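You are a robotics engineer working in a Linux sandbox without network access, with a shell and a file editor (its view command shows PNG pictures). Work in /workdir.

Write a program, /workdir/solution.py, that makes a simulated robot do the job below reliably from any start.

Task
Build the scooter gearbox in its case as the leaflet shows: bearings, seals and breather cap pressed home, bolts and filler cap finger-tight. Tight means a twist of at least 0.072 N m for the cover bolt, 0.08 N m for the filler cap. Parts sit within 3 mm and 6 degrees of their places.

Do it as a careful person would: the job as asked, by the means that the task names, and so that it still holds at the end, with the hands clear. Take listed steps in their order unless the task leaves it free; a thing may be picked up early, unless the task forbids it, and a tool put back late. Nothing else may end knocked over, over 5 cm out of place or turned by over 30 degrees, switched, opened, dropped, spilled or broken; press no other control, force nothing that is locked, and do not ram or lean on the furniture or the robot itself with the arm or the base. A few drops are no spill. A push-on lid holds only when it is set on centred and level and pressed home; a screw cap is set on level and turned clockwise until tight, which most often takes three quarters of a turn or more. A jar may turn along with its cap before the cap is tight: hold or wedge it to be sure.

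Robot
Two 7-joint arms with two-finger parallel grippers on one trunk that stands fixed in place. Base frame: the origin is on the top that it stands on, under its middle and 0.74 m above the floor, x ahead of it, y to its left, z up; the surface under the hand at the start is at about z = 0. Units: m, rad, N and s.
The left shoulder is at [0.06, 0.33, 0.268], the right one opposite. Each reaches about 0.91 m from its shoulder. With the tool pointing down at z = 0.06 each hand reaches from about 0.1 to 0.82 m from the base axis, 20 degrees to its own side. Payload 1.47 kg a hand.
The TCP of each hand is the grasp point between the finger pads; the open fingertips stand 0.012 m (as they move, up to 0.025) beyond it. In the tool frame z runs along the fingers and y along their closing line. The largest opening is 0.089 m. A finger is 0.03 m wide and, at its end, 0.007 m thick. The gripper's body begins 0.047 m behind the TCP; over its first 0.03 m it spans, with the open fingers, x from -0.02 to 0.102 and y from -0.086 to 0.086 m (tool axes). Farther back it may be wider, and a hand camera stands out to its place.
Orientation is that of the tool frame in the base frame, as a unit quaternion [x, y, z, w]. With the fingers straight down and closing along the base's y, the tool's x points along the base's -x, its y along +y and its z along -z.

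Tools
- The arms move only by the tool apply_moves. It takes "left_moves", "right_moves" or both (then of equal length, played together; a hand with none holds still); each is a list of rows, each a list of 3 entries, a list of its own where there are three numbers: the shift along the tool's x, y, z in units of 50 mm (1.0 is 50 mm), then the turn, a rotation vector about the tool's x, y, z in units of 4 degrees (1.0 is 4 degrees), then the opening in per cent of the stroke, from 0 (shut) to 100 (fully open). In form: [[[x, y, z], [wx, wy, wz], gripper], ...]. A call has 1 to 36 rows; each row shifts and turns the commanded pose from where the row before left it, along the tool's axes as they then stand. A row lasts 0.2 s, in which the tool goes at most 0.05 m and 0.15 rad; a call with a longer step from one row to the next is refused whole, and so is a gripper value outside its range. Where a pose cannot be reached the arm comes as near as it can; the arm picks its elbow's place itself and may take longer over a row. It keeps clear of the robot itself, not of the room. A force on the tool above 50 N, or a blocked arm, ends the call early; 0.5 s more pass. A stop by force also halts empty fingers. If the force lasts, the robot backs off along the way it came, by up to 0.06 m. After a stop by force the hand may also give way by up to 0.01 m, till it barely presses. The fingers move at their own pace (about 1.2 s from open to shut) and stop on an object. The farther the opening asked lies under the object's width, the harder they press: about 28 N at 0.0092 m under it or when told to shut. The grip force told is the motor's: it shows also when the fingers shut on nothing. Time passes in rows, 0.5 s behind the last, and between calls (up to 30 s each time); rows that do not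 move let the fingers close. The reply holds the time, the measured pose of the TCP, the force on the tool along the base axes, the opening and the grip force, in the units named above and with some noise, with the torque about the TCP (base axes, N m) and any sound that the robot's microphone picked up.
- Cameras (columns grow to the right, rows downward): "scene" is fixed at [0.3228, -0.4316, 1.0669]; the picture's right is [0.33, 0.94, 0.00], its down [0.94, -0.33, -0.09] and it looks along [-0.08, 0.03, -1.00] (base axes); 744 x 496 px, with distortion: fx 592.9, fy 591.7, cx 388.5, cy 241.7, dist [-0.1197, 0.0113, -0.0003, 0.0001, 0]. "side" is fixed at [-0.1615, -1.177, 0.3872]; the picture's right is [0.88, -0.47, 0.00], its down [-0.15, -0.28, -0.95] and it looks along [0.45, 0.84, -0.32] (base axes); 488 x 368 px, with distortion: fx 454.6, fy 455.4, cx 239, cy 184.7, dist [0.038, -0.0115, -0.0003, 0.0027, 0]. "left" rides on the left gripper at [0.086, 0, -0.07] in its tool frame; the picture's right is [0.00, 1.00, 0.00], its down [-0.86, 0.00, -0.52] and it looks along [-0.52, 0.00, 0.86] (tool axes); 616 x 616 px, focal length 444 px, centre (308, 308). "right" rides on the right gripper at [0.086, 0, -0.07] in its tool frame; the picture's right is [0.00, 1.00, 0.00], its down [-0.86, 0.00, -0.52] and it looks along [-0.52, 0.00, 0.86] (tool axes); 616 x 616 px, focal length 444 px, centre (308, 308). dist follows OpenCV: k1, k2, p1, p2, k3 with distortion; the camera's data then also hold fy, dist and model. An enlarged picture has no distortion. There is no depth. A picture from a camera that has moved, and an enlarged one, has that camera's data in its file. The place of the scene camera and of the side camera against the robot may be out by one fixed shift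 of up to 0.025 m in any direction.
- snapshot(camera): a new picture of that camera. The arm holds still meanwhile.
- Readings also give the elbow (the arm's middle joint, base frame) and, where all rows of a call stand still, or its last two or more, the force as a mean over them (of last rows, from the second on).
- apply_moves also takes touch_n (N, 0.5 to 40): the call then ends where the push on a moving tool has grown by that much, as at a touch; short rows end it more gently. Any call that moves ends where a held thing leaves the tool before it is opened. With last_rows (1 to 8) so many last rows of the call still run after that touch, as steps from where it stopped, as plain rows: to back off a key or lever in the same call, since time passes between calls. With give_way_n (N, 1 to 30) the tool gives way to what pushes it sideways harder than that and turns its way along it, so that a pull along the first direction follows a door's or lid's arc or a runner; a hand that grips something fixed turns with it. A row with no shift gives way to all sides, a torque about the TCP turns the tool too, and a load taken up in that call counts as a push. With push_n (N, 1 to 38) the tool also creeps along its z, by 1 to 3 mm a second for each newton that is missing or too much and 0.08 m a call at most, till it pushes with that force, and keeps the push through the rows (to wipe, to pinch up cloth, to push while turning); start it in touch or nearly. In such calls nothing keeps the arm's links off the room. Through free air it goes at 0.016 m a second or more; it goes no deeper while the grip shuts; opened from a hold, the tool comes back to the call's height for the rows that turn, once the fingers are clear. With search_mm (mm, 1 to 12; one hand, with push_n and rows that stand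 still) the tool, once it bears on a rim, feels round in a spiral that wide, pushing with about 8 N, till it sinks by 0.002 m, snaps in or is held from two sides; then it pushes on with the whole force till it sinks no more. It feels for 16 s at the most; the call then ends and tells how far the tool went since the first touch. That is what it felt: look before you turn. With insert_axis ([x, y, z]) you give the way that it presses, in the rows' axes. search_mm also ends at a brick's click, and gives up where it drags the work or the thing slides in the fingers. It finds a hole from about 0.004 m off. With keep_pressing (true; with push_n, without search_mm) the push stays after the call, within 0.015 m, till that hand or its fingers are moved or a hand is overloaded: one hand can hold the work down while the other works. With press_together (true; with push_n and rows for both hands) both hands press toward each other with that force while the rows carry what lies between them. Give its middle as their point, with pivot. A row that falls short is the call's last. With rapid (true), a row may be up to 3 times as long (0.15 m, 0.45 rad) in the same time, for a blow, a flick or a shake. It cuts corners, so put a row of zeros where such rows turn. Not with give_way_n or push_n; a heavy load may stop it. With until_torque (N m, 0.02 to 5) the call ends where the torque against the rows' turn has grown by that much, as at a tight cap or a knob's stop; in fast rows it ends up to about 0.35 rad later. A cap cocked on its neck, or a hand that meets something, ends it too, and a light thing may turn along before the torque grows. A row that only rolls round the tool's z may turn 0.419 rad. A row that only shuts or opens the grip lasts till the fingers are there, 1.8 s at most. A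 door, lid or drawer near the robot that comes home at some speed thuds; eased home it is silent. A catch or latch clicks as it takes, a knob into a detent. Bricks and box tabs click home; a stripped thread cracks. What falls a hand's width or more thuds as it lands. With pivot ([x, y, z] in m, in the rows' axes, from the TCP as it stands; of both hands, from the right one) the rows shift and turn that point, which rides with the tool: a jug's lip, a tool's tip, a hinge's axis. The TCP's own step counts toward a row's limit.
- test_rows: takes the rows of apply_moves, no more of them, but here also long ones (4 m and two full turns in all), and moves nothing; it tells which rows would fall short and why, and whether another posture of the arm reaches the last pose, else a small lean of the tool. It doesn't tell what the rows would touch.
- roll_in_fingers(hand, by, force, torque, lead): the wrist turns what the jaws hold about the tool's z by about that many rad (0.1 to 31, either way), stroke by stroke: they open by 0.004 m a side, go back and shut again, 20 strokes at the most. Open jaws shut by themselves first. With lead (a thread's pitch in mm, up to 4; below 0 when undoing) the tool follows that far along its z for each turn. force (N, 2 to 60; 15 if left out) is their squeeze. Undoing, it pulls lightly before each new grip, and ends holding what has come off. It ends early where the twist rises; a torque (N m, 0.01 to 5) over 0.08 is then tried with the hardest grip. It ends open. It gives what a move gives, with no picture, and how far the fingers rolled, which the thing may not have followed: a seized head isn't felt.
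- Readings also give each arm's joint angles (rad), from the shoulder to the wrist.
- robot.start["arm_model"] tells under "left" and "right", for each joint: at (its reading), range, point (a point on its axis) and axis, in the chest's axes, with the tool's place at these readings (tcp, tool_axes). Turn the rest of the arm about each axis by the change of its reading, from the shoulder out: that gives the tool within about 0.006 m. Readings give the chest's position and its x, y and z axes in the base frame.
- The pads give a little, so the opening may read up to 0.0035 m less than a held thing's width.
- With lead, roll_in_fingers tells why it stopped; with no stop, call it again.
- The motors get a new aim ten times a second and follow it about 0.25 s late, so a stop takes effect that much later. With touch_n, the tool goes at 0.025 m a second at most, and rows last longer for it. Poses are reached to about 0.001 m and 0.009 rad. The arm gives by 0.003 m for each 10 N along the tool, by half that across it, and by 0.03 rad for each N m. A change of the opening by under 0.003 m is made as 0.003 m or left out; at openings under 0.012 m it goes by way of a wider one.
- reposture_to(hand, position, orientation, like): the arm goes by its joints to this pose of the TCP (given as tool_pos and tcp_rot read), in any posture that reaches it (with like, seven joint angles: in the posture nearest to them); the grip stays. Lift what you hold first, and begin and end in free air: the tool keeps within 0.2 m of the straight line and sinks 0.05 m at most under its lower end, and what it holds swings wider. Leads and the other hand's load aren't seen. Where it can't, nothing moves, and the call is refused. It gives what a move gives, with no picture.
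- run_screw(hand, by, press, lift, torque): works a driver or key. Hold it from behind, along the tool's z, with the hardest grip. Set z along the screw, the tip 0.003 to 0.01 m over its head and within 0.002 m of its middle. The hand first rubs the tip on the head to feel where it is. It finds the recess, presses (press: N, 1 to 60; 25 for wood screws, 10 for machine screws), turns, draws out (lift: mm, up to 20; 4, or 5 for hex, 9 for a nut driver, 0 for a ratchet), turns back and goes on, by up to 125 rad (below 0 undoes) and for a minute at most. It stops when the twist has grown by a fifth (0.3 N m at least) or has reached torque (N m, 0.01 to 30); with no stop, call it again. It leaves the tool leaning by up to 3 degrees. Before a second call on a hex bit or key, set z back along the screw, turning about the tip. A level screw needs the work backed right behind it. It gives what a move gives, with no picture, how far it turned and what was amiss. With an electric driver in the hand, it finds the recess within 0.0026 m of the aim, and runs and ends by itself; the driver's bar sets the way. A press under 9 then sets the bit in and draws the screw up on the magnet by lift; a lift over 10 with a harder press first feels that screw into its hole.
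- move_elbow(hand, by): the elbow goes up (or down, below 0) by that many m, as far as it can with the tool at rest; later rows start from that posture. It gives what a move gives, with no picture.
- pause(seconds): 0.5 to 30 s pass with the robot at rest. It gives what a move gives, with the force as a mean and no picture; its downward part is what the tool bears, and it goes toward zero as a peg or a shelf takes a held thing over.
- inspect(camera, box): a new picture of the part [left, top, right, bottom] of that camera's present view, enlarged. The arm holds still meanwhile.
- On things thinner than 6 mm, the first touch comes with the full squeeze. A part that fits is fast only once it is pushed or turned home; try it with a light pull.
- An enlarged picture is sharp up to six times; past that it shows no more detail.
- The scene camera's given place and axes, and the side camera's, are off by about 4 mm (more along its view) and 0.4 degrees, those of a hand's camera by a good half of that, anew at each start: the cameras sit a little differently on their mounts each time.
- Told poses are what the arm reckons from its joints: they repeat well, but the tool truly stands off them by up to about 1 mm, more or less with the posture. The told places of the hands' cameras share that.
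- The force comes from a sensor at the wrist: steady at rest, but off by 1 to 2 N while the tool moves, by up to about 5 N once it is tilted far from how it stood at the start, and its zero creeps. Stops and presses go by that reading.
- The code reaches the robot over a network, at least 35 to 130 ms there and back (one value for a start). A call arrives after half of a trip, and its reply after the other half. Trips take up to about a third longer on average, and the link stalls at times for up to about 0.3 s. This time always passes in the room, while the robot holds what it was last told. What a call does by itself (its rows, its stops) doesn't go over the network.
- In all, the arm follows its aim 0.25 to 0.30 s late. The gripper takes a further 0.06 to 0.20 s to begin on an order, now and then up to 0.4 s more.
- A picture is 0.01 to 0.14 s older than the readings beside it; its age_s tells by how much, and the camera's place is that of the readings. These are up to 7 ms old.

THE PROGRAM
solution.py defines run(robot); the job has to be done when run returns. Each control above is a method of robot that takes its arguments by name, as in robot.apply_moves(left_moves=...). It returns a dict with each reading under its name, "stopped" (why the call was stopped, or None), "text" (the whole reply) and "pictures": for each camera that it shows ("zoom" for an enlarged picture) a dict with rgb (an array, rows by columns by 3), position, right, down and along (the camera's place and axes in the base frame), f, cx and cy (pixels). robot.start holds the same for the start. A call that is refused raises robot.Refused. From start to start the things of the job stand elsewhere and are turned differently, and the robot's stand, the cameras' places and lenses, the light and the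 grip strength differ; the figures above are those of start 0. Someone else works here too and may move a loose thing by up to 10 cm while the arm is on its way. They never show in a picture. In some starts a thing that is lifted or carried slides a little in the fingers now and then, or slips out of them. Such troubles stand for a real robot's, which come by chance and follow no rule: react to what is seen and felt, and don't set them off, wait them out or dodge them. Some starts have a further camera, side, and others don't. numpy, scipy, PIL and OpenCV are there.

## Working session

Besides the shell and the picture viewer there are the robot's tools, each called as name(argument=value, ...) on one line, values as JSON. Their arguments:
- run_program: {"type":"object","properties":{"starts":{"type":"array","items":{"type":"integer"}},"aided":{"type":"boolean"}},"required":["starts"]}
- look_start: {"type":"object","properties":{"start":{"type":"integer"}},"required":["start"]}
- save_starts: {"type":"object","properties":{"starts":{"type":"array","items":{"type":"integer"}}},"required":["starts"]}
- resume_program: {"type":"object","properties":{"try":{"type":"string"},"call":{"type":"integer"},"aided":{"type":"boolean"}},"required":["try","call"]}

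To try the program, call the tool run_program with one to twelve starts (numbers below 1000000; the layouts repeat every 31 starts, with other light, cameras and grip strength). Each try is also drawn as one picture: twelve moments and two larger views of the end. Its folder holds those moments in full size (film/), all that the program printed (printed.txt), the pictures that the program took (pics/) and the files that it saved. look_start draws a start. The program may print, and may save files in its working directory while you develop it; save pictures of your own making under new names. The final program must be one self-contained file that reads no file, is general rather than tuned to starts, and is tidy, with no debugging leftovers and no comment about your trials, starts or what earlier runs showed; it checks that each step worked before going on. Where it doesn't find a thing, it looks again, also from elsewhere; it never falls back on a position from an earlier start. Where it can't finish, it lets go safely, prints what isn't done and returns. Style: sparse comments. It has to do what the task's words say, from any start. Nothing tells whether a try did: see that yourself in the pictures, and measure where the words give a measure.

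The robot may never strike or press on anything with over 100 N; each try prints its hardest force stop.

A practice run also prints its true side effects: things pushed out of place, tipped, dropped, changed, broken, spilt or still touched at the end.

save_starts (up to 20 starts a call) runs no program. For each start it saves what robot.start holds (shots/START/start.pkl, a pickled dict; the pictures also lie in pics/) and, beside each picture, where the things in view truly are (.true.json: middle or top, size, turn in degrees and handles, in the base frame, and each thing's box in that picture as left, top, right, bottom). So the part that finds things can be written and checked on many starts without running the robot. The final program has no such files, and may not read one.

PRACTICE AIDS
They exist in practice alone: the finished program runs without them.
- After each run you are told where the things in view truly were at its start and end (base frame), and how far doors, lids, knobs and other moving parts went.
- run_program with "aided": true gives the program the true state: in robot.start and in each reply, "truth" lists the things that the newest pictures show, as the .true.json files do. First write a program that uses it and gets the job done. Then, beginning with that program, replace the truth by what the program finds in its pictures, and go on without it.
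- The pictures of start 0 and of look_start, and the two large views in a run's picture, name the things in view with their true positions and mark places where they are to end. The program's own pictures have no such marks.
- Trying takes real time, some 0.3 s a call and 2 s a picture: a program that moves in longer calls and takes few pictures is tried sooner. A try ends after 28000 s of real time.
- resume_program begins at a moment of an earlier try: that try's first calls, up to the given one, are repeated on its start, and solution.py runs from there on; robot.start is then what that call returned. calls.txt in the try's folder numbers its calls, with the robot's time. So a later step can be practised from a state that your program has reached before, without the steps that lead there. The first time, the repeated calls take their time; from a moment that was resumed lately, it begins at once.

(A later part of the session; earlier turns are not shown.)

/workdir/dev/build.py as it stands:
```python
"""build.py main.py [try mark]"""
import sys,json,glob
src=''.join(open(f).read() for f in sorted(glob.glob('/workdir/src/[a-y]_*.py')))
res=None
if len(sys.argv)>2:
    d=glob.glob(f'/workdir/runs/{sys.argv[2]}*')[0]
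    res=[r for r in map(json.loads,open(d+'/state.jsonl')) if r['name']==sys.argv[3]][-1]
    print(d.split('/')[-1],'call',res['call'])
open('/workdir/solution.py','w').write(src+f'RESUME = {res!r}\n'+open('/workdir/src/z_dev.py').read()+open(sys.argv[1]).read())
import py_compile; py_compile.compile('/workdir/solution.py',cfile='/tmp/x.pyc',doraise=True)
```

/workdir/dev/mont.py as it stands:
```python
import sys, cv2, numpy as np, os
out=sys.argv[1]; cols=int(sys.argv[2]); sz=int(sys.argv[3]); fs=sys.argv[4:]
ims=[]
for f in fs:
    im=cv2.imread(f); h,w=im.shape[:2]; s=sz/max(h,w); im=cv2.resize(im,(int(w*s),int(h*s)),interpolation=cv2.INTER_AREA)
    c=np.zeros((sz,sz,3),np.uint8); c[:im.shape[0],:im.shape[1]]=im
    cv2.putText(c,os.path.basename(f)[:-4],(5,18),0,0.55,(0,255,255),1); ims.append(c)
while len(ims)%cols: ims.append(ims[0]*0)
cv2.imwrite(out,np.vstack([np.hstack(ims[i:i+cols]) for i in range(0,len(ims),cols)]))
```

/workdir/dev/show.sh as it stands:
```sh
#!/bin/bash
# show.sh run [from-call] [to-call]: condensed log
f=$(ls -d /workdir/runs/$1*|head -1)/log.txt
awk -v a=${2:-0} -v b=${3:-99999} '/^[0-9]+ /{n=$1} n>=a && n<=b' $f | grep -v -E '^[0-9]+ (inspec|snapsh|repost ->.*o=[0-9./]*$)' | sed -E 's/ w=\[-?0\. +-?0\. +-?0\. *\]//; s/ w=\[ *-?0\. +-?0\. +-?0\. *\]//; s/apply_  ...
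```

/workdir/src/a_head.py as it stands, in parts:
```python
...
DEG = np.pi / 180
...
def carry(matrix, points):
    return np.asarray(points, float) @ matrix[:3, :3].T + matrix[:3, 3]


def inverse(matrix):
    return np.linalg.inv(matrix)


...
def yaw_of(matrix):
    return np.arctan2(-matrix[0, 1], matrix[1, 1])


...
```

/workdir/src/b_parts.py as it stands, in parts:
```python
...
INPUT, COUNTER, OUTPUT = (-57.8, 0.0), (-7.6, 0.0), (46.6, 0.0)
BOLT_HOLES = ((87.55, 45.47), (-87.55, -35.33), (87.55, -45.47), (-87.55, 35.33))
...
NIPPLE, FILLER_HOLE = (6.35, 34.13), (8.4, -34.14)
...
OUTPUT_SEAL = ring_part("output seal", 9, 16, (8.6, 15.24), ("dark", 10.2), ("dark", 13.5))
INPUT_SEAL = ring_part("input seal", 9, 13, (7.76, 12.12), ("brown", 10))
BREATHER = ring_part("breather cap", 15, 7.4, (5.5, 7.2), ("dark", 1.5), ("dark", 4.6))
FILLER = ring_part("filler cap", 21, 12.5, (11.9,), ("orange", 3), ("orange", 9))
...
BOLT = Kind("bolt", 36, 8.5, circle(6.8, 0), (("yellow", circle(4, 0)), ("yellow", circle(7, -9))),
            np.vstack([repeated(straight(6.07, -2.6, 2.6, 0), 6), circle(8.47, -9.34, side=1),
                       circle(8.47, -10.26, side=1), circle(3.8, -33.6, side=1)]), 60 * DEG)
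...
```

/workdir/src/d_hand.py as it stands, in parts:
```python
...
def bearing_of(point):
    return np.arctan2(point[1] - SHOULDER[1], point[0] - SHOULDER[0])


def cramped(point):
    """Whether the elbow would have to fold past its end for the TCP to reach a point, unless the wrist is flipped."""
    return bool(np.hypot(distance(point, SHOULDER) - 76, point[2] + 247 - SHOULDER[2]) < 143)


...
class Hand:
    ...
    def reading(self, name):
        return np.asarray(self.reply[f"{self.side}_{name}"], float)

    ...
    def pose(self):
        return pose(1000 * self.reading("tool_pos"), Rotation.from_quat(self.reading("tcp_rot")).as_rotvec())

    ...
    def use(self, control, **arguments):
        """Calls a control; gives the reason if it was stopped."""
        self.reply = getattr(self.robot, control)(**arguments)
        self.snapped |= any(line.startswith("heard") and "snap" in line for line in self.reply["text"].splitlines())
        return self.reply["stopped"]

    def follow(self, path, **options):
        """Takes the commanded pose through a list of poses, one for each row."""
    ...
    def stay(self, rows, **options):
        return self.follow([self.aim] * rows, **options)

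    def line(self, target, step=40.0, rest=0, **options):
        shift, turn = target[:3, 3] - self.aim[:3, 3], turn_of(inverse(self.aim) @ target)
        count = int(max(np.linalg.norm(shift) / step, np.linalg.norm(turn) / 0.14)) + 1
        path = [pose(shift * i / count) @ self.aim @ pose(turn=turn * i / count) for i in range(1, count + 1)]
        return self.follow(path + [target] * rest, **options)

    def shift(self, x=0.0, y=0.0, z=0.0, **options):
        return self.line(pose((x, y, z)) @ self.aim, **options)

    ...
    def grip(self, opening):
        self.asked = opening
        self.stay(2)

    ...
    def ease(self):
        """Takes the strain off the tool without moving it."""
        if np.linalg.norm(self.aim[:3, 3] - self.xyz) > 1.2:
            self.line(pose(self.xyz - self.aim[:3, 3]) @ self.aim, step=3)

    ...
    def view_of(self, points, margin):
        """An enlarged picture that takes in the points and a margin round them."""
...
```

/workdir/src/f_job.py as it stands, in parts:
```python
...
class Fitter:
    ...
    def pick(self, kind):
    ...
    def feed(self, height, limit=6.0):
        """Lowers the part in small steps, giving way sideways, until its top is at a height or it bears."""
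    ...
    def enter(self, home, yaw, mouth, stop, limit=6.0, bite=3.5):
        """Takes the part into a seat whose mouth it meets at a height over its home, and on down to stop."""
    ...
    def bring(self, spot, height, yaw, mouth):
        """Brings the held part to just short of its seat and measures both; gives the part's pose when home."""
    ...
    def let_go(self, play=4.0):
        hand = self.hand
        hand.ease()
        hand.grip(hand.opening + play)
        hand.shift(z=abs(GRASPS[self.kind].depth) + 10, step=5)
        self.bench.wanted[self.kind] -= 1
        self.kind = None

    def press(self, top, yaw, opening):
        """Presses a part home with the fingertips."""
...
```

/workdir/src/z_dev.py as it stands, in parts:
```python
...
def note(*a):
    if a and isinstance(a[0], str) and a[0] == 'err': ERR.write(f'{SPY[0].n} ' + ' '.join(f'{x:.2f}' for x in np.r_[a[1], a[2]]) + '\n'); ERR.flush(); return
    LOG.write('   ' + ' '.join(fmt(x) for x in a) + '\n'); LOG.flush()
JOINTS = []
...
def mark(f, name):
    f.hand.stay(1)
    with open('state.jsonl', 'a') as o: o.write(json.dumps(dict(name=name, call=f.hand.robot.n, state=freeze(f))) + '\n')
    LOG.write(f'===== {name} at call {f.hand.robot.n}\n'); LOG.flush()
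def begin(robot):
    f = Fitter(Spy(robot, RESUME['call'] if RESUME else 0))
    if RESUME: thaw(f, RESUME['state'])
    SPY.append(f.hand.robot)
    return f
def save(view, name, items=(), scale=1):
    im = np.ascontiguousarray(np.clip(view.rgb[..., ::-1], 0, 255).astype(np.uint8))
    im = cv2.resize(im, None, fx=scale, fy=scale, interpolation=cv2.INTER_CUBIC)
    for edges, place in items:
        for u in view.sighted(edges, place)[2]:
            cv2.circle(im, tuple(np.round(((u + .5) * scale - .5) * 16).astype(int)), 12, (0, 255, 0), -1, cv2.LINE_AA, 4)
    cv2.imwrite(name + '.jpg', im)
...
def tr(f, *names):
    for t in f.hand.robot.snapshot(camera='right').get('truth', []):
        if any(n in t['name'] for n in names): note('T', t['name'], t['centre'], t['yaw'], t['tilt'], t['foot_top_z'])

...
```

View /tmp/m.jpg

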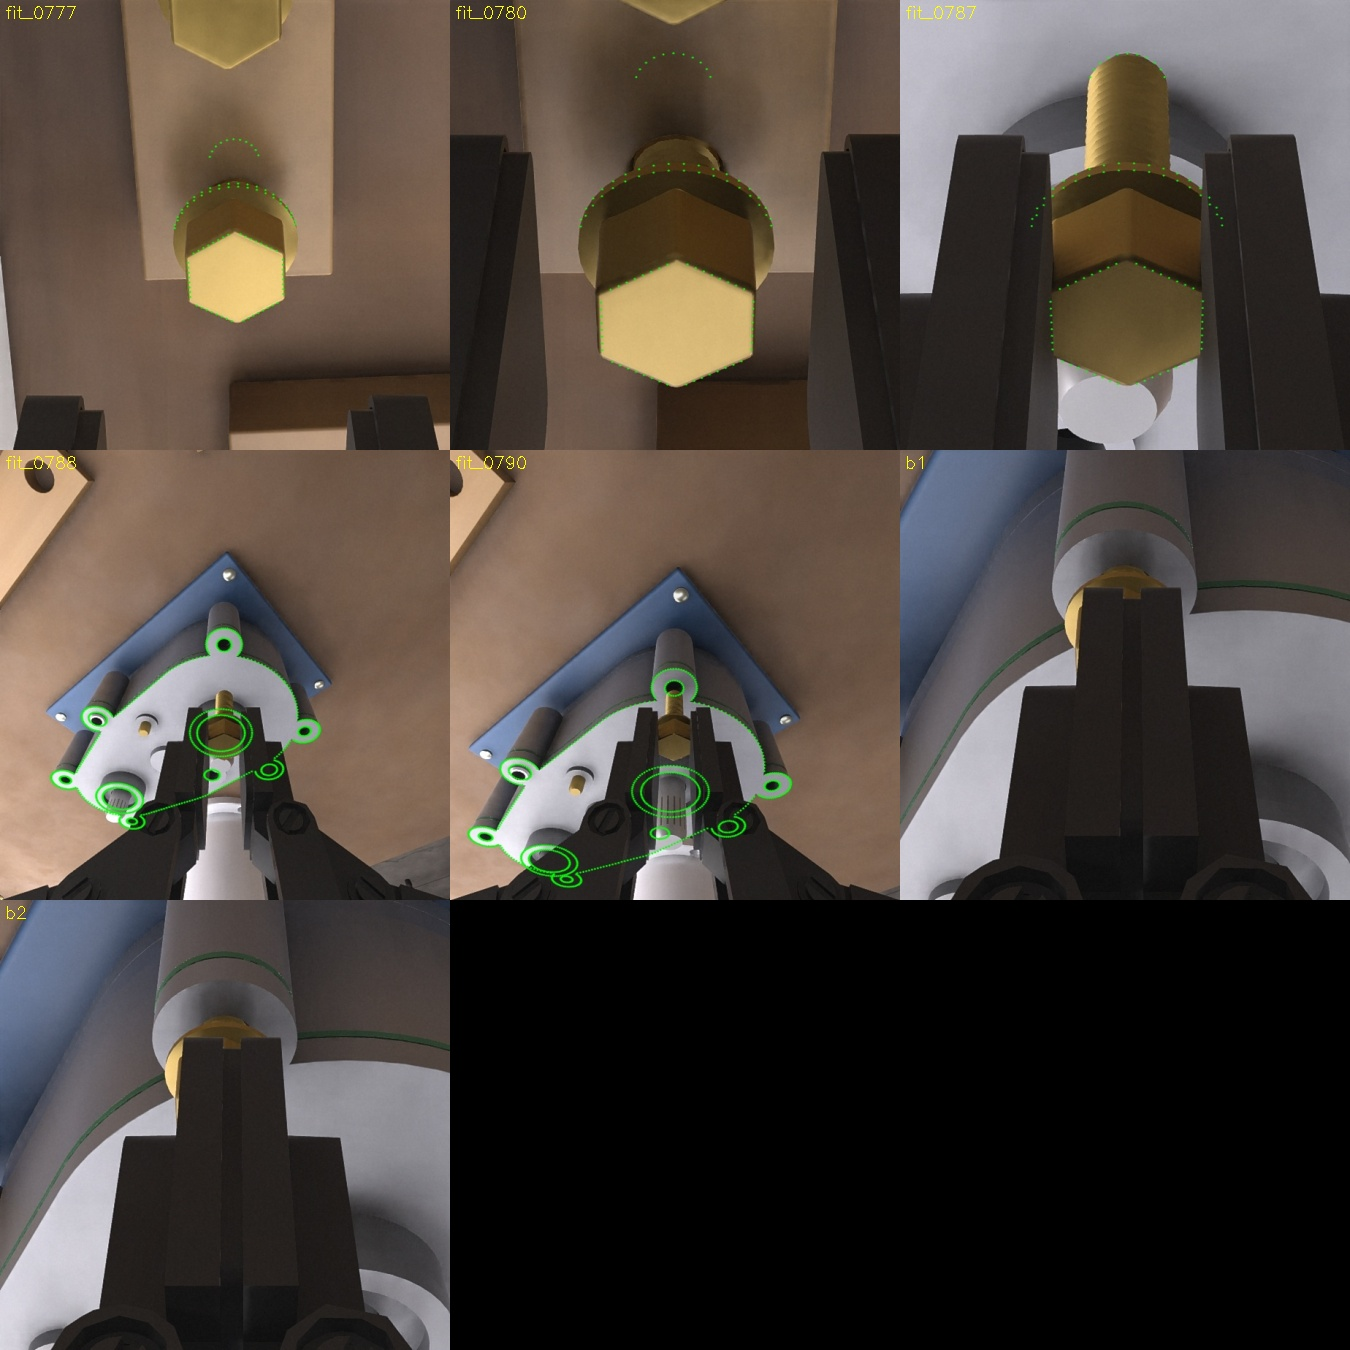

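```bash
cd /workdir && cat > dev/m7.py <<'E'
def run(robot):
    f = begin(robot); hand, bench = f.hand, f.bench
    JOINTS.append(1)
    f.feed(84, 4)
    tr(f, 'bolt')
    hand.ease()
    mark(f, 'bolt in')
    for i in range(4):
        stop = hand.use('roll_in_fingers', hand='right', by=31 if i else 6.3, force=15, torque=0.1, lead=1.25)
        note(hand.reply['right_mean force'])
        tr(f, 'bolt')
        save(hand.view_of(hand.xyz - (0, 0, 25), 30), f'b{i}')
        if stop: break
    hand.aim = hand.pose
    hand.asked = hand.opening
    mark(f, 'bolt rolled')
E
python dev/build.py dev/m7.py 024_start0 'bolt in'
```

```text
024_start0 call 803
```

resume_program(try="024_start0", call=803, aided=true)

```text
start 0: the program ran to its end; ended at 1074 s after 20 calls; force stops 0; side effects: none; picture: runs/025_start0/film.png
truly, at the start (base frame, m): input shaft middle [0.417, -0.317, 0.047], turned -87.0 degrees; countershaft middle [0.422, -0.402, 0.032], turned -87.0 degrees; output shaft middle [0.427, -0.487, 0.052], turned -87.0 degrees; final gear middle [0.273, -0.648, 0.011], turned -94.0 degrees; thrust washer middle [0.386, -0.597, 0.015], turned -106.0 degrees; hollow dowel middle [0.116, -0.6, 0.009], turned -68.0 degrees; hollow dowel middle [0.203, -0.604, 0.009], turned -57.0 degrees; case gasket middle [0.375, -0.154, 0.013], turned -97.0 degrees; gearbox cover middle [0.176, -0.138, 0.009], turned -68.0 degrees; small ball bearing middle [0.156, -0.641, 0.005], turned -98.0 degrees; medium ball bearing middle [0.157, -0.718, 0.006], turned -82.0 degrees; large ball bearing middle [0.07, -0.696, 0.006], turned -77.0 degrees; cover bolt middle [0.448, -0.548, 0.018], turned -88.0 degrees; cover bolt middle [0.45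, -0.584, 0.018], turned -88.0 degrees; cover bolt middle [0.451, -0.62, 0.018], turned -88.0 degrees; cover bolt middle [0.452, -0.656, 0.018], turned -88.0 degrees
truly, at the end (base frame, m): input shaft middle [0.24, -0.373, 0.059], turned 94.0 degrees; output shaft middle [0.24, -0.477, 0.066], turned -87.0 degrees; hollow dowel middle [0.298, -0.413, 0.065], turned 36.0 degrees; hollow dowel middle [0.179, -0.475, 0.065], turned -161.0 degrees; case gasket middle [0.239, -0.432, 0.065], turned -90.0 degrees; gearbox cover middle [0.238, -0.431, 0.075], turned -90.0 degrees; cover bolt middle [0.285, -0.518, 0.064], turned -62.0 degrees; cover bolt middle [0.45, -0.584, 0.018], turned -88.0 degrees; cover bolt middle [0.451, -0.62, 0.018], turned -88.0 degrees; cover bolt middle [0.452, -0.656, 0.018], turned -88.0 degrees; small oil seal middle [0.389, -0.675, 0.005], turned -103.0 degrees; large oil seal middle [0.391, -0.748, 0.005], turned -85.0 degrees; filler cap middle [0.29, -0.725, 0.011], turned -95.0 degrees; breather cap middle [0.252, -0.766, 0.008], turned -117.0 degrees; washer rest middle [0.386, -0.597, 0.007], turned -106.0 degrees; shaft holder middle [0.421, -0.402, 0.007], turned -87.0 degrees
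```

```bash
cd /workdir && W=330 dev/show.sh 025 | grep -v '0.45' && python dev/mont.py /tmp/m.jpg 3 450 runs/025_start0/b?.jpg
```

```text
804 r1 d=[0. 0. 1.3] g=0.0 -> t=919 p=[ 285.8 -518.6 115. ] yaw=140.0 tilt=[-0.2 0.2] F=[-0.2 -0.6 0.4] T=[ 0.03 -0.1 -0.01] o=12.9/28 q=[-0.69 -0.43 -0. 2.81 -0. 0.77 0. ]
805 r1 d=[0. 0. 1.3] g=0.0 -> t=920 p=[ 285.7 -518.8 113.9] yaw=140.0 tilt=[ 0. -0.] F=[ 1.5 -1. 0.3] T=[ 0.02 -0.13 -0.01] o=12.9/27 q=[-0.69 -0.43 -0. 2.81 -0. 0.76 0. ]
806 r1 d=[ 0.3 -0.2 1.3] g=0.0 -> t=921 p=[ 285.4 -518.7 112.2] yaw=140.0 tilt=[-0.2 0.2] F=[ 0.2 -0.9 0.5] T=[ 0.01 -0.12 -0.02] o=12.9/28 q=[-0.69 -0.42 -0. 2.81 -0. 0.75 0. ]
807 r1 d=[0. 0. 1.3] g=0.0 -> t=922 p=[ 285.6 -518.5 110.8] yaw=140.0 tilt=[-0.2 0.2] F=[-0.2 -1. -0.1] T=[ 0.01 -0.12 -0.02] o=12.9/28 q=[-0.69 -0.41 -0. 2.81 -0. 0.75 0. ]
808 r1 d=[0. 0. 1.3] g=0.0 -> t=923 p=[ 285.9 -518.8 109.3] yaw=140.0 tilt=[-0.2 0.2] F=[ 0.4 -1.3 -0.6] T=[-0.03 -0.12 -0.01] o=12.9/28 q=[-0.69 -0.41 -0. 2.81 -0. 0.74 0. ]
809 r1 d=[0. 0. 1.3] g=0.0 -> t=923 p=[ 285.9 -518.8 109.3] yaw=140.0 tilt=[-0.3 0.2] F=[-1.5 -0.2 3.2] T=[ 0.08 -0.1 -0.02] o=12.9/28 q=[-0.69 -0.41 -0. 2.81 -0. 0.74 0. ]
810 r1 d=[-0.2 0.1 1.3] g=0.0 -> t=924 p=[ 285.9 -518.8 109.3] yaw=140.0 tilt=[-0.3 0.2] F=[-2.2 0.8 5.5] T=[ 0.07 -0.04 -0.02] o=12.9/28 q=[-0.69 -0.41 -0. 2.81 -0. 0.74 0. ]
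 fed 6.69 [-2. 1.4 5.5]
 T cover bolt [0.285, -0.518, 0.072] -40.00 0 [0.054, 0.089]
812 r1 d=[ 1. -0. -2.3] g=0.0 -> t=925 p=[ 285.9 -518.8 109.3] yaw=140.0 tilt=[-0.2 0.2] F=[-0.4 -0.7 0.6] T=[ 0.02 -0.12 -0.01] o=12.9/28 q=[-0.69 -0.41 -0. 2.81 -0. 0.74 0. ]
813 r1 d=[0. 0. 0.] g=0.0 -> t=926 p=[ 285.9 -518.8 109.3] yaw=140.0 tilt=[-0.2 0.2] F=[-0.7 -0.6 0.8] T=[ 0.04 -0.13 -0.02] o=12.9/28 q=[-0.69 -0.41 -0. 2.81 -0. 0.74 0. ]
===== bolt in at call 813
814 roll_i by=6.3 force=15 torque=0.1 lead=1.25 -> t=945 p=[ 284.9 -517.9 108.2] yaw=-41.1 tilt=[-0.2 0.6] F=[-0.5 -0.4 0.1] T=[ 0.03 -0.09 -0.03] o=20.1/0 q=[-1.22 -0.47 0.56 2.8 0.36 0.78 2.89] || fingers rolled: 6.301 strokes: 3
 [-0.7, -0.43, 0.02]
 T cover bolt [0.285, -0.518, 0.07] -41.00 0 [0.053, 0.088]
817 roll_i by=31 force=15 torque=0.1 lead=1.25 -> t=1006 p=[ 284.7 -518. 105.8] yaw=-61.3 tilt=[0.6 1.2] F=[-0.7 -0.6 -0.1] T=[ 0.08 -0.11 -0.02] o=20.1/0 q=[-1.49 -0.56 0.84 2.79 0.59 0.85 3.05] || fingers rolled: 16.057 strokes: 6
 [-0.63, -0.52, -0.26]
 T cover bolt [0.285, -0.518, 0.067] 119.00 0 [0.05, 0.085]
820 roll_i by=31 force=15 torque=0.1 lead=1.25 -> t=1073 p=[ 284.8 -518.4 103.8] yaw=-1.9 tilt=[0.9 1.6] F=[-0.9 -0.5 -0.2] T=[ 0.05 -0.16 -0.03] o=20.1/0 q=[-1.25 -0.46 0.58 2.81 0.4 0.77 2.16] STOP the twist at the wrist rose to the torque asked for || fingers rolled: 14.853 strokes: 7
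 [-0.55, -0.52, -0.3]
 T cover bolt [0.285, -0.518, 0.064] -62.00 0 [0.046, 0.082]
823 r1 d=[0. 0. 0.] g=20.1 -> t=1074 p=[ 284.8 -518.4 103.8] yaw=-1.9 tilt=[0.9 1.6] F=[-0.4 -0.4 -0.5] T=[ 0.04 -0.08 -0.03] o=20.1/0 q=[-1.25 -0.46 0.58 2.81 0.4 0.77 2.16]
===== bolt rolled at call 823
```

View /tmp/m.jpg

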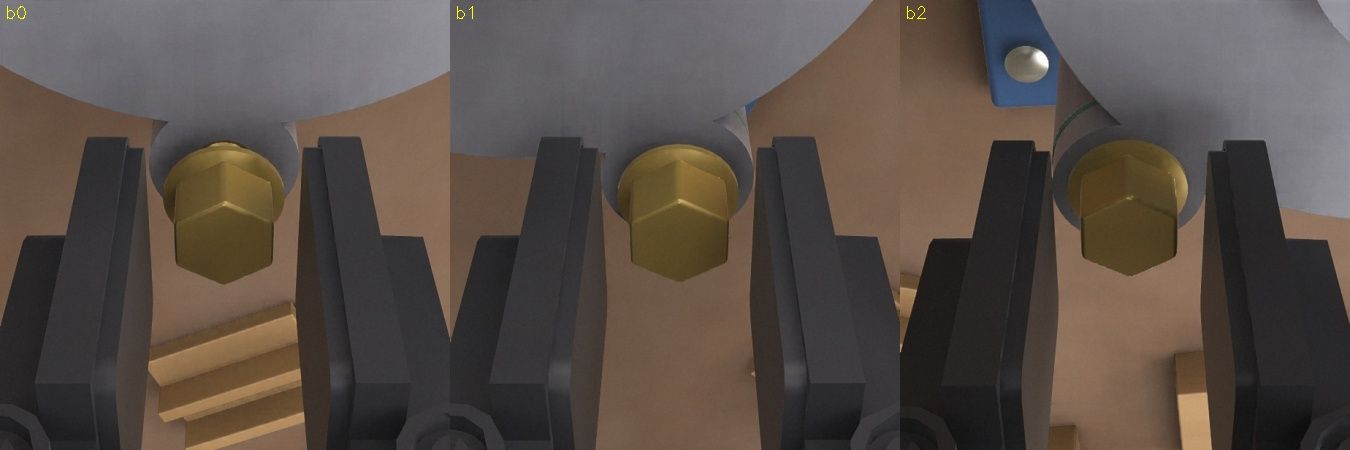

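```bash
cd /workdir && cat > dev/m8.py <<'E'
def roll(f, lead, name, torque=0.1, count=5):
    hand = f.hand
    for i in range(count):
        stop = hand.use('roll_in_fingers', hand='right', by=31, force=15, torque=torque, lead=lead)
        tr(f, name)
        if stop: break
    hand.aim = hand.pose
    hand.asked = hand.opening

def run(robot):
    f = begin(robot); hand, bench = f.hand, f.bench
    JOINTS.append(1)
    hand.grip(0)
    for i in range(7):
        hand.line(hand.aim @ pose(turn=(0, 0, 1.5 * DEG)), rest=2)
        if abs(hand.reading('torque')[2]) > 0.22: break
    tr(f, 'bolt')
    hand.line(hand.aim @ pose(turn=(0, 0, -2 * DEG)), rest=2)
    f.let_go(8)
    mark(f, 'bolt 0')
    for n in (1, 2, 3):
        f.pick(BOLT)
        hand.shift(z=10, step=5)
        spot = BOLT_HOLES[n]
        at = carry(bench.case, (*spot, 0))
        yaw = bearing_of(at) + (120 * DEG if cramped((*at[:2], 104)) else np.pi)
        home = f.bring(spot, 99.7, yaw, 7.4)
        f.enter(home, yaw, 7.4, -14, 4)
        hand.ease()
        mark(f, f'bolt {n} in')
        roll(f, 1.25, 'bolt')
        f.let_go(0)
        mark(f, f'bolt {n}')
    for kind, spot, turn, z, wide in ((OUTPUT_SEAL, OUTPUT, 180, 112, 19.5), (INPUT_SEAL, INPUT, 0, 100, 17.5)):
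        f.pick(kind)
        yaw = yaw_of(bench.case) + turn * DEG
        home = f.bring(spot, 88, yaw, z + 9 - 88)
        mark(f, kind.name + ' above')
        hand.snapped = False
        f.enter(home, yaw, z + 9 - 88, 1.5)
        tr(f, 'seal')
        f.let_go(3)
        tr(f, 'seal')
        f.press(home[:3, 3] + (0, 0, 2), yaw, wide)
        tr(f, 'seal')
        mark(f, kind.name)
    f.pick(BREATHER)
    yaw = yaw_of(bench.case) + 270 * DEG
    home = f.bring(NIPPLE, 89, yaw, 8.6)
    mark(f, 'breather above')
    hand.snapped = False
    f.enter(home, yaw, 8.6, 0, 6, 2)
    tr(f, 'breather')
    f.let_go(4)
    tr(f, 'breather')
    f.press(home[:3, 3] + (0, 0, 2), yaw, 0)
    tr(f, 'breather')
    mark(f, 'breather')
    f.pick(FILLER)
    yaw = yaw_of(bench.case) + 180 * DEG
    home = f.bring(FILLER_HOLE, 88, yaw, 7.1)
    mark(f, 'filler above')
    f.enter(home, yaw, 7.1, 0, 4, 0.8)
    tr(f, 'filler')
    hand.ease()
    mark(f, 'filler in')
    roll(f, 1.5, 'filler', 0.12, 2)
    f.let_go(0)
    mark(f, 'filler')
E
python dev/build.py dev/m8.py 025_start0 'bolt rolled'
```

```text
025_start0 call 823
```

resume_program(try="025_start0", call=823, aided=true)

```text
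start 0: the program crashed; ended at 1769 s after 245 calls; force stops 0; side effects: none; picture: runs/026_start0/film.png
truly, at the start (base frame, m): input shaft middle [0.417, -0.317, 0.047], turned -87.0 degrees; countershaft middle [0.422, -0.402, 0.032], turned -87.0 degrees; output shaft middle [0.427, -0.487, 0.052], turned -87.0 degrees; final gear middle [0.273, -0.648, 0.011], turned -94.0 degrees; thrust washer middle [0.386, -0.597, 0.015], turned -106.0 degrees; hollow dowel middle [0.116, -0.6, 0.009], turned -68.0 degrees; hollow dowel middle [0.203, -0.604, 0.009], turned -57.0 degrees; case gasket middle [0.375, -0.154, 0.013], turned -97.0 degrees; gearbox cover middle [0.176, -0.138, 0.009], turned -68.0 degrees; small ball bearing middle [0.156, -0.641, 0.005], turned -98.0 degrees; medium ball bearing middle [0.157, -0.718, 0.006], turned -82.0 degrees; large ball bearing middle [0.07, -0.696, 0.006], turned -77.0 degrees; cover bolt middle [0.448, -0.548, 0.018], turned -88.0 degrees; cover bolt middle [0.45, -0.584, 0.018], turned -88.0 degrees; cover bolt middle [0.451, -0.62, 0.018], turned -88.0 degrees; cover bolt middle [0.452, -0.656, 0.018], turned -88.0 degrees
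truly, at the end (base frame, m): input shaft middle [0.24, -0.373, 0.059], turned 94.0 degrees; output shaft middle [0.24, -0.477, 0.066], turned -87.0 degrees; hollow dowel middle [0.298, -0.413, 0.065], turned 36.0 degrees; hollow dowel middle [0.179, -0.475, 0.065], turned -161.0 degrees; case gasket middle [0.239, -0.432, 0.065], turned -90.0 degrees; gearbox cover middle [0.238, -0.431, 0.074], turned -90.0 degrees; cover bolt middle [0.285, -0.518, 0.064], turned -69.0 degrees; cover bolt middle [0.275, -0.343, 0.064], turned 53.0 degrees; cover bolt middle [0.195, -0.518, 0.064], turned -10.0 degrees; cover bolt middle [0.205, -0.343, 0.064], turned 3.0 degrees; small oil seal middle [0.313, -0.657, 0.005], turned -105.0 degrees; large oil seal middle [0.24, -0.477, 0.084], turned -101.0 degrees; filler cap middle [0.29, -0.725, 0.011], turned -95.0 degrees; breather cap middle [0.252, -0.766, 0.008], turned -117.0 degrees; washer rest middle [0.386, -0.597, 0.007], turned -106.0 degrees; bolt block middle [0.45, -0.602, 0.008], turned -87.0 degrees
Traceback (most recent call last):
  File "solution.py", line 1099, in run
    f.pick(kind)
    ~~~~~~^^^^^^
  File "solution.py", line 873, in pick
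    raise Trouble(f"the fingers missed the {kind.name}")
<run_path>.Trouble: the fingers missed the input seal
```

```bash
cd /workdir && W=250 dev/show.sh 026 823 835 | grep -v ', 0.018\]'; echo ...; W=300 dev/show.sh 026 836 | grep -v ', 0.018\]' | grep -E 'roll_i|=====|look|hold|locate|fed|ref |STOP|REFUS|reach|press|touch [-0-9]|grip|lined' | cut -c1-290
```

```text
824 r2 d=[0. 0. 0.] g=0.0 -> t=1075 p=[ 284.8 -518.6 103.6] yaw=-1.9 tilt=[0.9 1.6] F=[-0.9 -0.5 0. ] T=[ 0.07 -0.08 -0.01] o=12.9/28 q=[-1.25 -0.46 0.58 2.81 0.4 0.77 2.16]
825 r3 d=[0. 0. 0.] w=[0. 0. 1.5] g=0.0 -> t=1076 p=[ 284.8 -518.6 103.6] yaw=-3.4 tilt=[1. 1.6] F=[-0.6 -0.5 -0.4] T=[ 0.06 -0.1 0.02] o=13.2/28 q=[-1.25 -0.46 0.58 2.81 0.4 0.77 2.18]
826 r3 d=[0. 0. 0.] w=[0. 0. 1.5] g=0.0 -> t=1078 p=[ 284.8 -518.6 103.6] yaw=-4.8 tilt=[1.1 1.6] F=[-0.6 -0.5 -0.2] T=[ 0.06 -0.09 0.02] o=13.2/28 q=[-1.26 -0.46 0.59 2.81 0.41 0.77 2.21]
827 r3 d=[0. 0. 0.] w=[0. 0. 1.5] g=0.0 -> t=1079 p=[ 284.8 -518.6 103.6] yaw=-6.3 tilt=[1.1 1.5] F=[-0.4 -0.3 -0.2] T=[ 0.04 -0.05 0.02] o=13.2/29 q=[-1.26 -0.46 0.59 2.81 0.41 0.77 2.23]
828 r3 d=[0. 0. 0.] w=[0. 0. 1.5] g=0.0 -> t=1080 p=[ 284.8 -518.6 103.6] yaw=-7.9 tilt=[1.1 1.4] F=[-0.2 -0.9 -0.2] T=[ 0.03 -0.15 0.05] o=13.2/27 q=[-1.26 -0.46 0.6 2.81 0.42 0.77 2.25]
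829 r3 d=[0. 0. 0.] w=[0. 0. 1.5] g=0.0 -> t=1081 p=[ 284.9 -518.6 103.6] yaw=-9.3 tilt=[0.9 1.5] F=[-0.1 -0.4 -0.6] T=[ 0.06 -0.07 0.04] o=13.2/28 q=[-1.27 -0.46 0.6 2.81 0.41 0.78 2.28]
830 r3 d=[0. 0. 0.] w=[0. 0. 1.5] g=0.0 -> t=1082 p=[ 285. -518.6 103.6] yaw=-10.7 tilt=[0.9 1.5] F=[-0.5 -0.5 -0.1] T=[ 0.07 -0.05 0.06] o=13.2/28 q=[-1.27 -0.47 0.61 2.81 0.42 0.78 2.3 ]
831 r3 d=[0. 0. 0.] w=[0. 0. 1.5] g=0.0 -> t=1084 p=[ 285. -518.6 103.6] yaw=-12.2 tilt=[1. 1.4] F=[-1.4 -0.4 -0.1] T=[ 0.02 -0.15 0.09] o=13.2/29 q=[-1.28 -0.47 0.61 2.81 0.42 0.78 2.33]
 T cover bolt [0.285, -0.518, 0.064] -70.00 0 [0.046, 0.082]
833 r3 d=[0. 0. 0.] w=[ 0. 0. -2.] g=0.0 -> t=1085 p=[ 284.9 -518.6 103.6] yaw=-10.5 tilt=[0.8 1.4] F=[-0.4 -0.5 -0.3] T=[ 0.06 -0.09 -0.01] o=13.2/28 q=[-1.27 -0.47 0.61 2.81 0.42 0.78 2.3 ]
834 r2 d=[0. 0. 0.] g=21.2 -> t=1086 p=[ 284.9 -518.6 103.6] yaw=-10.5 tilt=[0.9 1.4] F=[-0.7 -0.4 -0.3] T=[ 0.04 -0.11 -0.02] o=21.3/0 q=[-1.27 -0.47 0.61 2.81 0.42 0.78 2.3 ]
835 r4 d=[ -0.2 0.5 -16.5] g=21.2 -> t=1088 p=[ 284.7 -518.3 120.7] yaw=-10.4 tilt=[0.9 1.3] F=[-0.8 -0.4 -0.3] T=[ 0.04 -0.14 -0.03] o=21.3/0 q=[-1.26 -0.52 0.58 2.79 0.41 0.85 2.3 ]
...
===== bolt 0 at call 836
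 look bolt [-1.72 -1.05 -0.02] -0.02 0.73
 ref [-0.51 0.29 0.2 ] [-0.32 0.68] 0.80
 grip 13.20 [-0. -0.52 0.22]
848 reposture_to REFUSED it found no way there; nothing moved
850 reposture_to REFUSED it found no way there; nothing moved
 hold [-0.21 0.44 18.52] [-0.62 -0.11 19.13] [-0.13 -0.07 18.52] [ 0.39 -0.84] 0.76 [ 85.28 -0.35 -69.68]
 locate [-0.3 -0.03 0.04] 0.06 0.88
 locate [-0.29 -0.36 0.42] 0.05 0.77
 lined [0.38 0.18 0.08]
 lined [ 0.58 0.08 -0.42]
 lined [0.58 0.38 0.68]
 lined [0.33 0.37 0.28]
 fed 4.18 [-1.9 -0.9 6.6]
===== bolt 1 in at call 894
895 roll_i by=31 force=15 torque=0.1 lead=1.25 -> t=1210 p=[ 204.3 -343.3 104.2] yaw=43.7 tilt=[ 0.9 -0.5] F=[-0.7 -0.6 -0.6] T=[ 0.07 -0.12 -0.03] o=20.1/0 q=[ 0.52 -0.47 -0.42 2.84 2.85 -0.74 -0.4 ] || fingers rolled: 16.93 strokes: 6
897 roll_i by=31 force=15 torque=0.1 lead=1.25 -> t=1279 p=[ 204. -343.8 101.2] yaw=52.7 tilt=[ 0.9 -1. ] F=[-0.7 -0.5 -0.4] T=[ 0.04 -0.11 -0.03] o=20.1/0 q=[ 0.57 -0.47 -0.44 2.85 2.82 -0.73 -0.51] || fingers rolled: 18.675 strokes: 7
899 roll_i by=31 force=15 torque=0.1 lead=1.25 -> t=1302 p=[ 204.9 -343.5 100.5] yaw=-177.0 tilt=[ 0.8 -0.6] F=[-0.6 -0.7 -0.2] T=[ 0.08 -0.11 -0.01] o=20.1/0 q=[ 1.26 -0.83 -0.86 2.93 2.38 -0.98 -2.11] STOP the twist at the wrist rose to the torque asked for || fingers rolled: 1.902 strok
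===== bolt 1 at call 903
 look bolt [-1.68 -0.23 0.06] 0.06 0.75
 ref [-0.86 -0.36 0.66] [-1.43 1.27] 0.87
 grip 13.20 [ 0.4 -0.38 0.04]
 hold [ 0.21 0.59 18.34] [ 0.54 -0.05 18.21] [ 0.44 -0.06 18.33] [ 0.03 -0.77] 0.75 [ 85.28 -0.35 -69.68]
 locate [-0.16 0.98 0.12] 0.06 0.72
 locate [-0.36 0.78 0.32] 0.04 0.61
 lined [ 0.4 -0.02 0.05]
 lined [ 0.6 -0.22 -0.35]
 lined [ 0.3 -0.12 -0.25]
 fed 4.55 [-2.1 2.5 5.9]
===== bolt 2 in at call 946
947 roll_i by=31 force=15 torque=0.1 lead=1.25 -> t=1419 p=[ 194.7 -518.1 105.2] yaw=-75.0 tilt=[0.5 0.1] F=[-0.6 -0.5 0. ] T=[ 0.07 -0.11 -0.02] o=20.1/0 q=[-1.49 -0.83 0.65 2.99 0.59 0.96 3.06] || fingers rolled: 19.199 strokes: 7
949 roll_i by=31 force=15 torque=0.1 lead=1.25 -> t=1478 p=[ 194.5 -517.7 102.3] yaw=-76.0 tilt=[ 1. -0.5] F=[-1.1 -0.4 0.1] T=[ 0.03 -0.17 -0.02] o=20.1/0 q=[-1.5 -0.84 0.67 3. 0.62 0.95 3.06] || fingers rolled: 15.708 strokes: 6
951 roll_i by=31 force=15 torque=0.1 lead=1.25 -> t=1503 p=[ 194.5 -517.8 101.6] yaw=-10.7 tilt=[ 1.2 -0.3] F=[-0.9 -0.1 -0.1] T=[ 0. -0.16 -0.02] o=20.1/0 q=[-1.25 -0.75 0.37 3.02 0.35 0.84 2.12] STOP the twist at the wrist rose to the torque asked for || fingers rolled: 2.234 strokes: 3
===== bolt 2 at call 955
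 look bolt [-1.85 -2.75 0.05] 0.05 0.71
 ref [-0.8 0.09 -0. ] [-0.42 0.89] 0.76
 grip 13.20 [-0. 0.05 -0.05]
 hold [-0.03 -0.1 18.25] [ 0.5 -0.41 19.06] [ 1.37 -0.14 18.26] [ 0.45 -1.18] 0.88 [ 85.28 -0.35 -69.68]
 locate [-1.24 0.36 -0.38] -0.16 0.68
 locate [-0.75 0.35 0.05] -0.00 0.61
 lined [ 0.04 -0.11 -0.37]
 fed 4.93 [-3.1 0.3 5.7]
===== bolt 3 in at call 991
992 roll_i by=31 force=15 torque=0.1 lead=1.25 -> t=1608 p=[ 274.8 -343.5 104. ] yaw=-4.2 tilt=[0.6 0.4] F=[-0.8 -0.6 0. ] T=[ 0.07 -0.13 -0.03] o=20.1/0 q=[-0.58 -0.94 0.65 3.04 0.62 1.02 2.7 ] || fingers rolled: 18.85 strokes: 7
994 roll_i by=31 force=15 torque=0.1 lead=1.25 -> t=1668 p=[ 275.2 -343.4 100.6] yaw=-4.9 tilt=[0.3 0.1] F=[-0.9 -0.2 -0.1] T=[ 0. -0.14 -0.03] o=20.1/0 q=[-0.57 -0.92 0.65 3.04 0.62 0.99 2.72] || fingers rolled: 15.708 strokes: 6
996 roll_i by=31 force=15 torque=0.1 lead=1.25 -> t=1692 p=[ 274.8 -343.9 99.3] yaw=53.2 tilt=[0.6 0.2] F=[-0.6 -0.2 -0.2] T=[ 0.01 -0.09 -0.02] o=20.1/0 q=[-0.39 -0.85 0.43 3.07 0.42 0.91 1.85] STOP the twist at the wrist rose to the torque asked for || fingers rolled: 2.339 strokes: 3
===== bolt 3 at call 1000
 look output seal [-2.37 -0.92 -0.27] -0.27 0.93
 ref [-0.21 -0.23 -0.47] [ 0.08 -0.02] 0.98
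 grip 32.10 [ 0.3 -0.13 0.54]
 hold [-0.17 0.21 19.57] [-0. -0.16 19.9 ] [ 0.29 -0.16 19.57] [-0.35 0.02] 0.97 [ 85.28 -0.35 -69.68]
 locate [-0.45 0.63 -0.07] 0.11 0.58
 locate [-0.37 0.84 -0.04] 0.11 0.58
===== output seal above at call 1017
 lined [ 0.05 -0.09 -0.32]
 fed 2.68 [-1.7 2.1 9.2]
1052 r11 d=[-0.3 0. 15.5] w=[ 0. 0.4 -0. ] g=19.5 touch_n=4 -> t=1750 p=[ 240.5 -477.4 114.7] yaw=90.2 tilt=[-0.1 0.2] F=[-1. -0.4 0.9] T=[ 0. -0.1 -0.02] o=20.1/0 q=[-0.68 -0.72 -0. 2.99 0. 0.88 0.88] STOP row 11: touch
 touch 0.05
 press -1.25 [-2. 3.5 13.8] True
===== output seal at call 1058
 look input seal [-2.06 0. 0.11] 0.11 0.91
 ref [ 0.17 0.04 -0.16] [0.09 0.26] 0.07
 grip 0.00 [ 0.5 -0.4 0.39]
```

```bash
cd /workdir && cat > dev/m9.py <<'E'
def tq(hand):
    return np.mean([(hand.stay(1), hand.reading('torque')[2])[1] for i in range(3)])
def run(robot):
    f = begin(robot); hand, bench = f.hand, f.bench
    hand.shift(z=-16.5, step=4, touch_n=4)
    for t in hand.robot.snapshot(camera='right').get('truth', []):
        if 'bolt' in t['name'] and t['centre'][2] > 0.05: note(t)
    note('zero', f'{tq(hand):.3f}')
    hand.grip(0)
    note('shut', f'{tq(hand):.3f}')
    for goal in (0.05, 0.08, 0.11, 0.14, 0.17, 0.2):
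        start = hand.pose
        hand.follow([hand.aim @ pose(turn=(0, 0, 0.5 * DEG * i)) for i in range(1, 37)], until_torque=goal)
        note('goal', goal, 'turned', yaw_of(inverse(start) @ hand.pose) / DEG, f"{hand.reading('torque')[2]:.3f}", f'{tq(hand):.3f}')
        tr(f, 'bolt')
        hand.aim = hand.pose
        hand.grip(20); hand.grip(0)
    mark(f, 'tight')
    for i in range(12):
        hand.line(hand.aim @ pose(turn=(0, 0, -1.0 * DEG)))
        note('back', f"{hand.reading('torque')[2]:.3f}")
    tr(f, 'bolt')
E
python dev/build.py dev/m9.py 026_start0 'bolt 3'
```

```text
026_start0 call 1000
```

resume_program(try="026_start0", call=1000, aided=true)

```text
start 0: the program ran to its end; ended at 1766 s after 65 calls; force stops 0; side effects: gb bolt1 is still touched; picture: runs/027_start0/film.png
truly, at the start (base frame, m): input shaft middle [0.417, -0.317, 0.047], turned -87.0 degrees; countershaft middle [0.422, -0.402, 0.032], turned -87.0 degrees; output shaft middle [0.427, -0.487, 0.052], turned -87.0 degrees; final gear middle [0.273, -0.648, 0.011], turned -94.0 degrees; thrust washer middle [0.386, -0.597, 0.015], turned -106.0 degrees; hollow dowel middle [0.116, -0.6, 0.009], turned -68.0 degrees; hollow dowel middle [0.203, -0.604, 0.009], turned -57.0 degrees; case gasket middle [0.375, -0.154, 0.013], turned -97.0 degrees; gearbox cover middle [0.176, -0.138, 0.009], turned -68.0 degrees; small ball bearing middle [0.156, -0.641, 0.005], turned -98.0 degrees; medium ball bearing middle [0.157, -0.718, 0.006], turned -82.0 degrees; large ball bearing middle [0.07, -0.696, 0.006], turned -77.0 degrees; cover bolt middle [0.448, -0.548, 0.018], turned -88.0 degrees; cover bolt middle [0.45, -0.584, 0.018], turned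 -88.0 degrees; cover bolt middle [0.451, -0.62, 0.018], turned -88.0 degrees; cover bolt middle [0.452, -0.656, 0.018], turned -88.0 degrees
truly, at the end (base frame, m): input shaft middle [0.24, -0.373, 0.059], turned 94.0 degrees; output shaft middle [0.24, -0.477, 0.066], turned -87.0 degrees; hollow dowel middle [0.298, -0.413, 0.065], turned 36.0 degrees; hollow dowel middle [0.179, -0.475, 0.065], turned -161.0 degrees; case gasket middle [0.239, -0.432, 0.065], turned -90.0 degrees; gearbox cover middle [0.238, -0.431, 0.074], turned -90.0 degrees; cover bolt middle [0.285, -0.518, 0.064], turned -69.0 degrees; cover bolt middle [0.275, -0.343, 0.064], turned 57.0 degrees; cover bolt middle [0.195, -0.518, 0.064], turned -18.0 degrees; cover bolt middle [0.205, -0.343, 0.064], turned 1.0 degrees; small oil seal middle [0.389, -0.675, 0.005], turned -103.0 degrees; large oil seal middle [0.391, -0.748, 0.005], turned -85.0 degrees; filler cap middle [0.29, -0.725, 0.011], turned -95.0 degrees; breather cap middle [0.252, -0.766, 0.008], turned -117.0 degrees; shaft holder middle [0.421, -0.402, 0.007], turned -87.0 degrees; gasket rest middle [0.377, -0.145, 0.006], turned -97.0 degrees
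```

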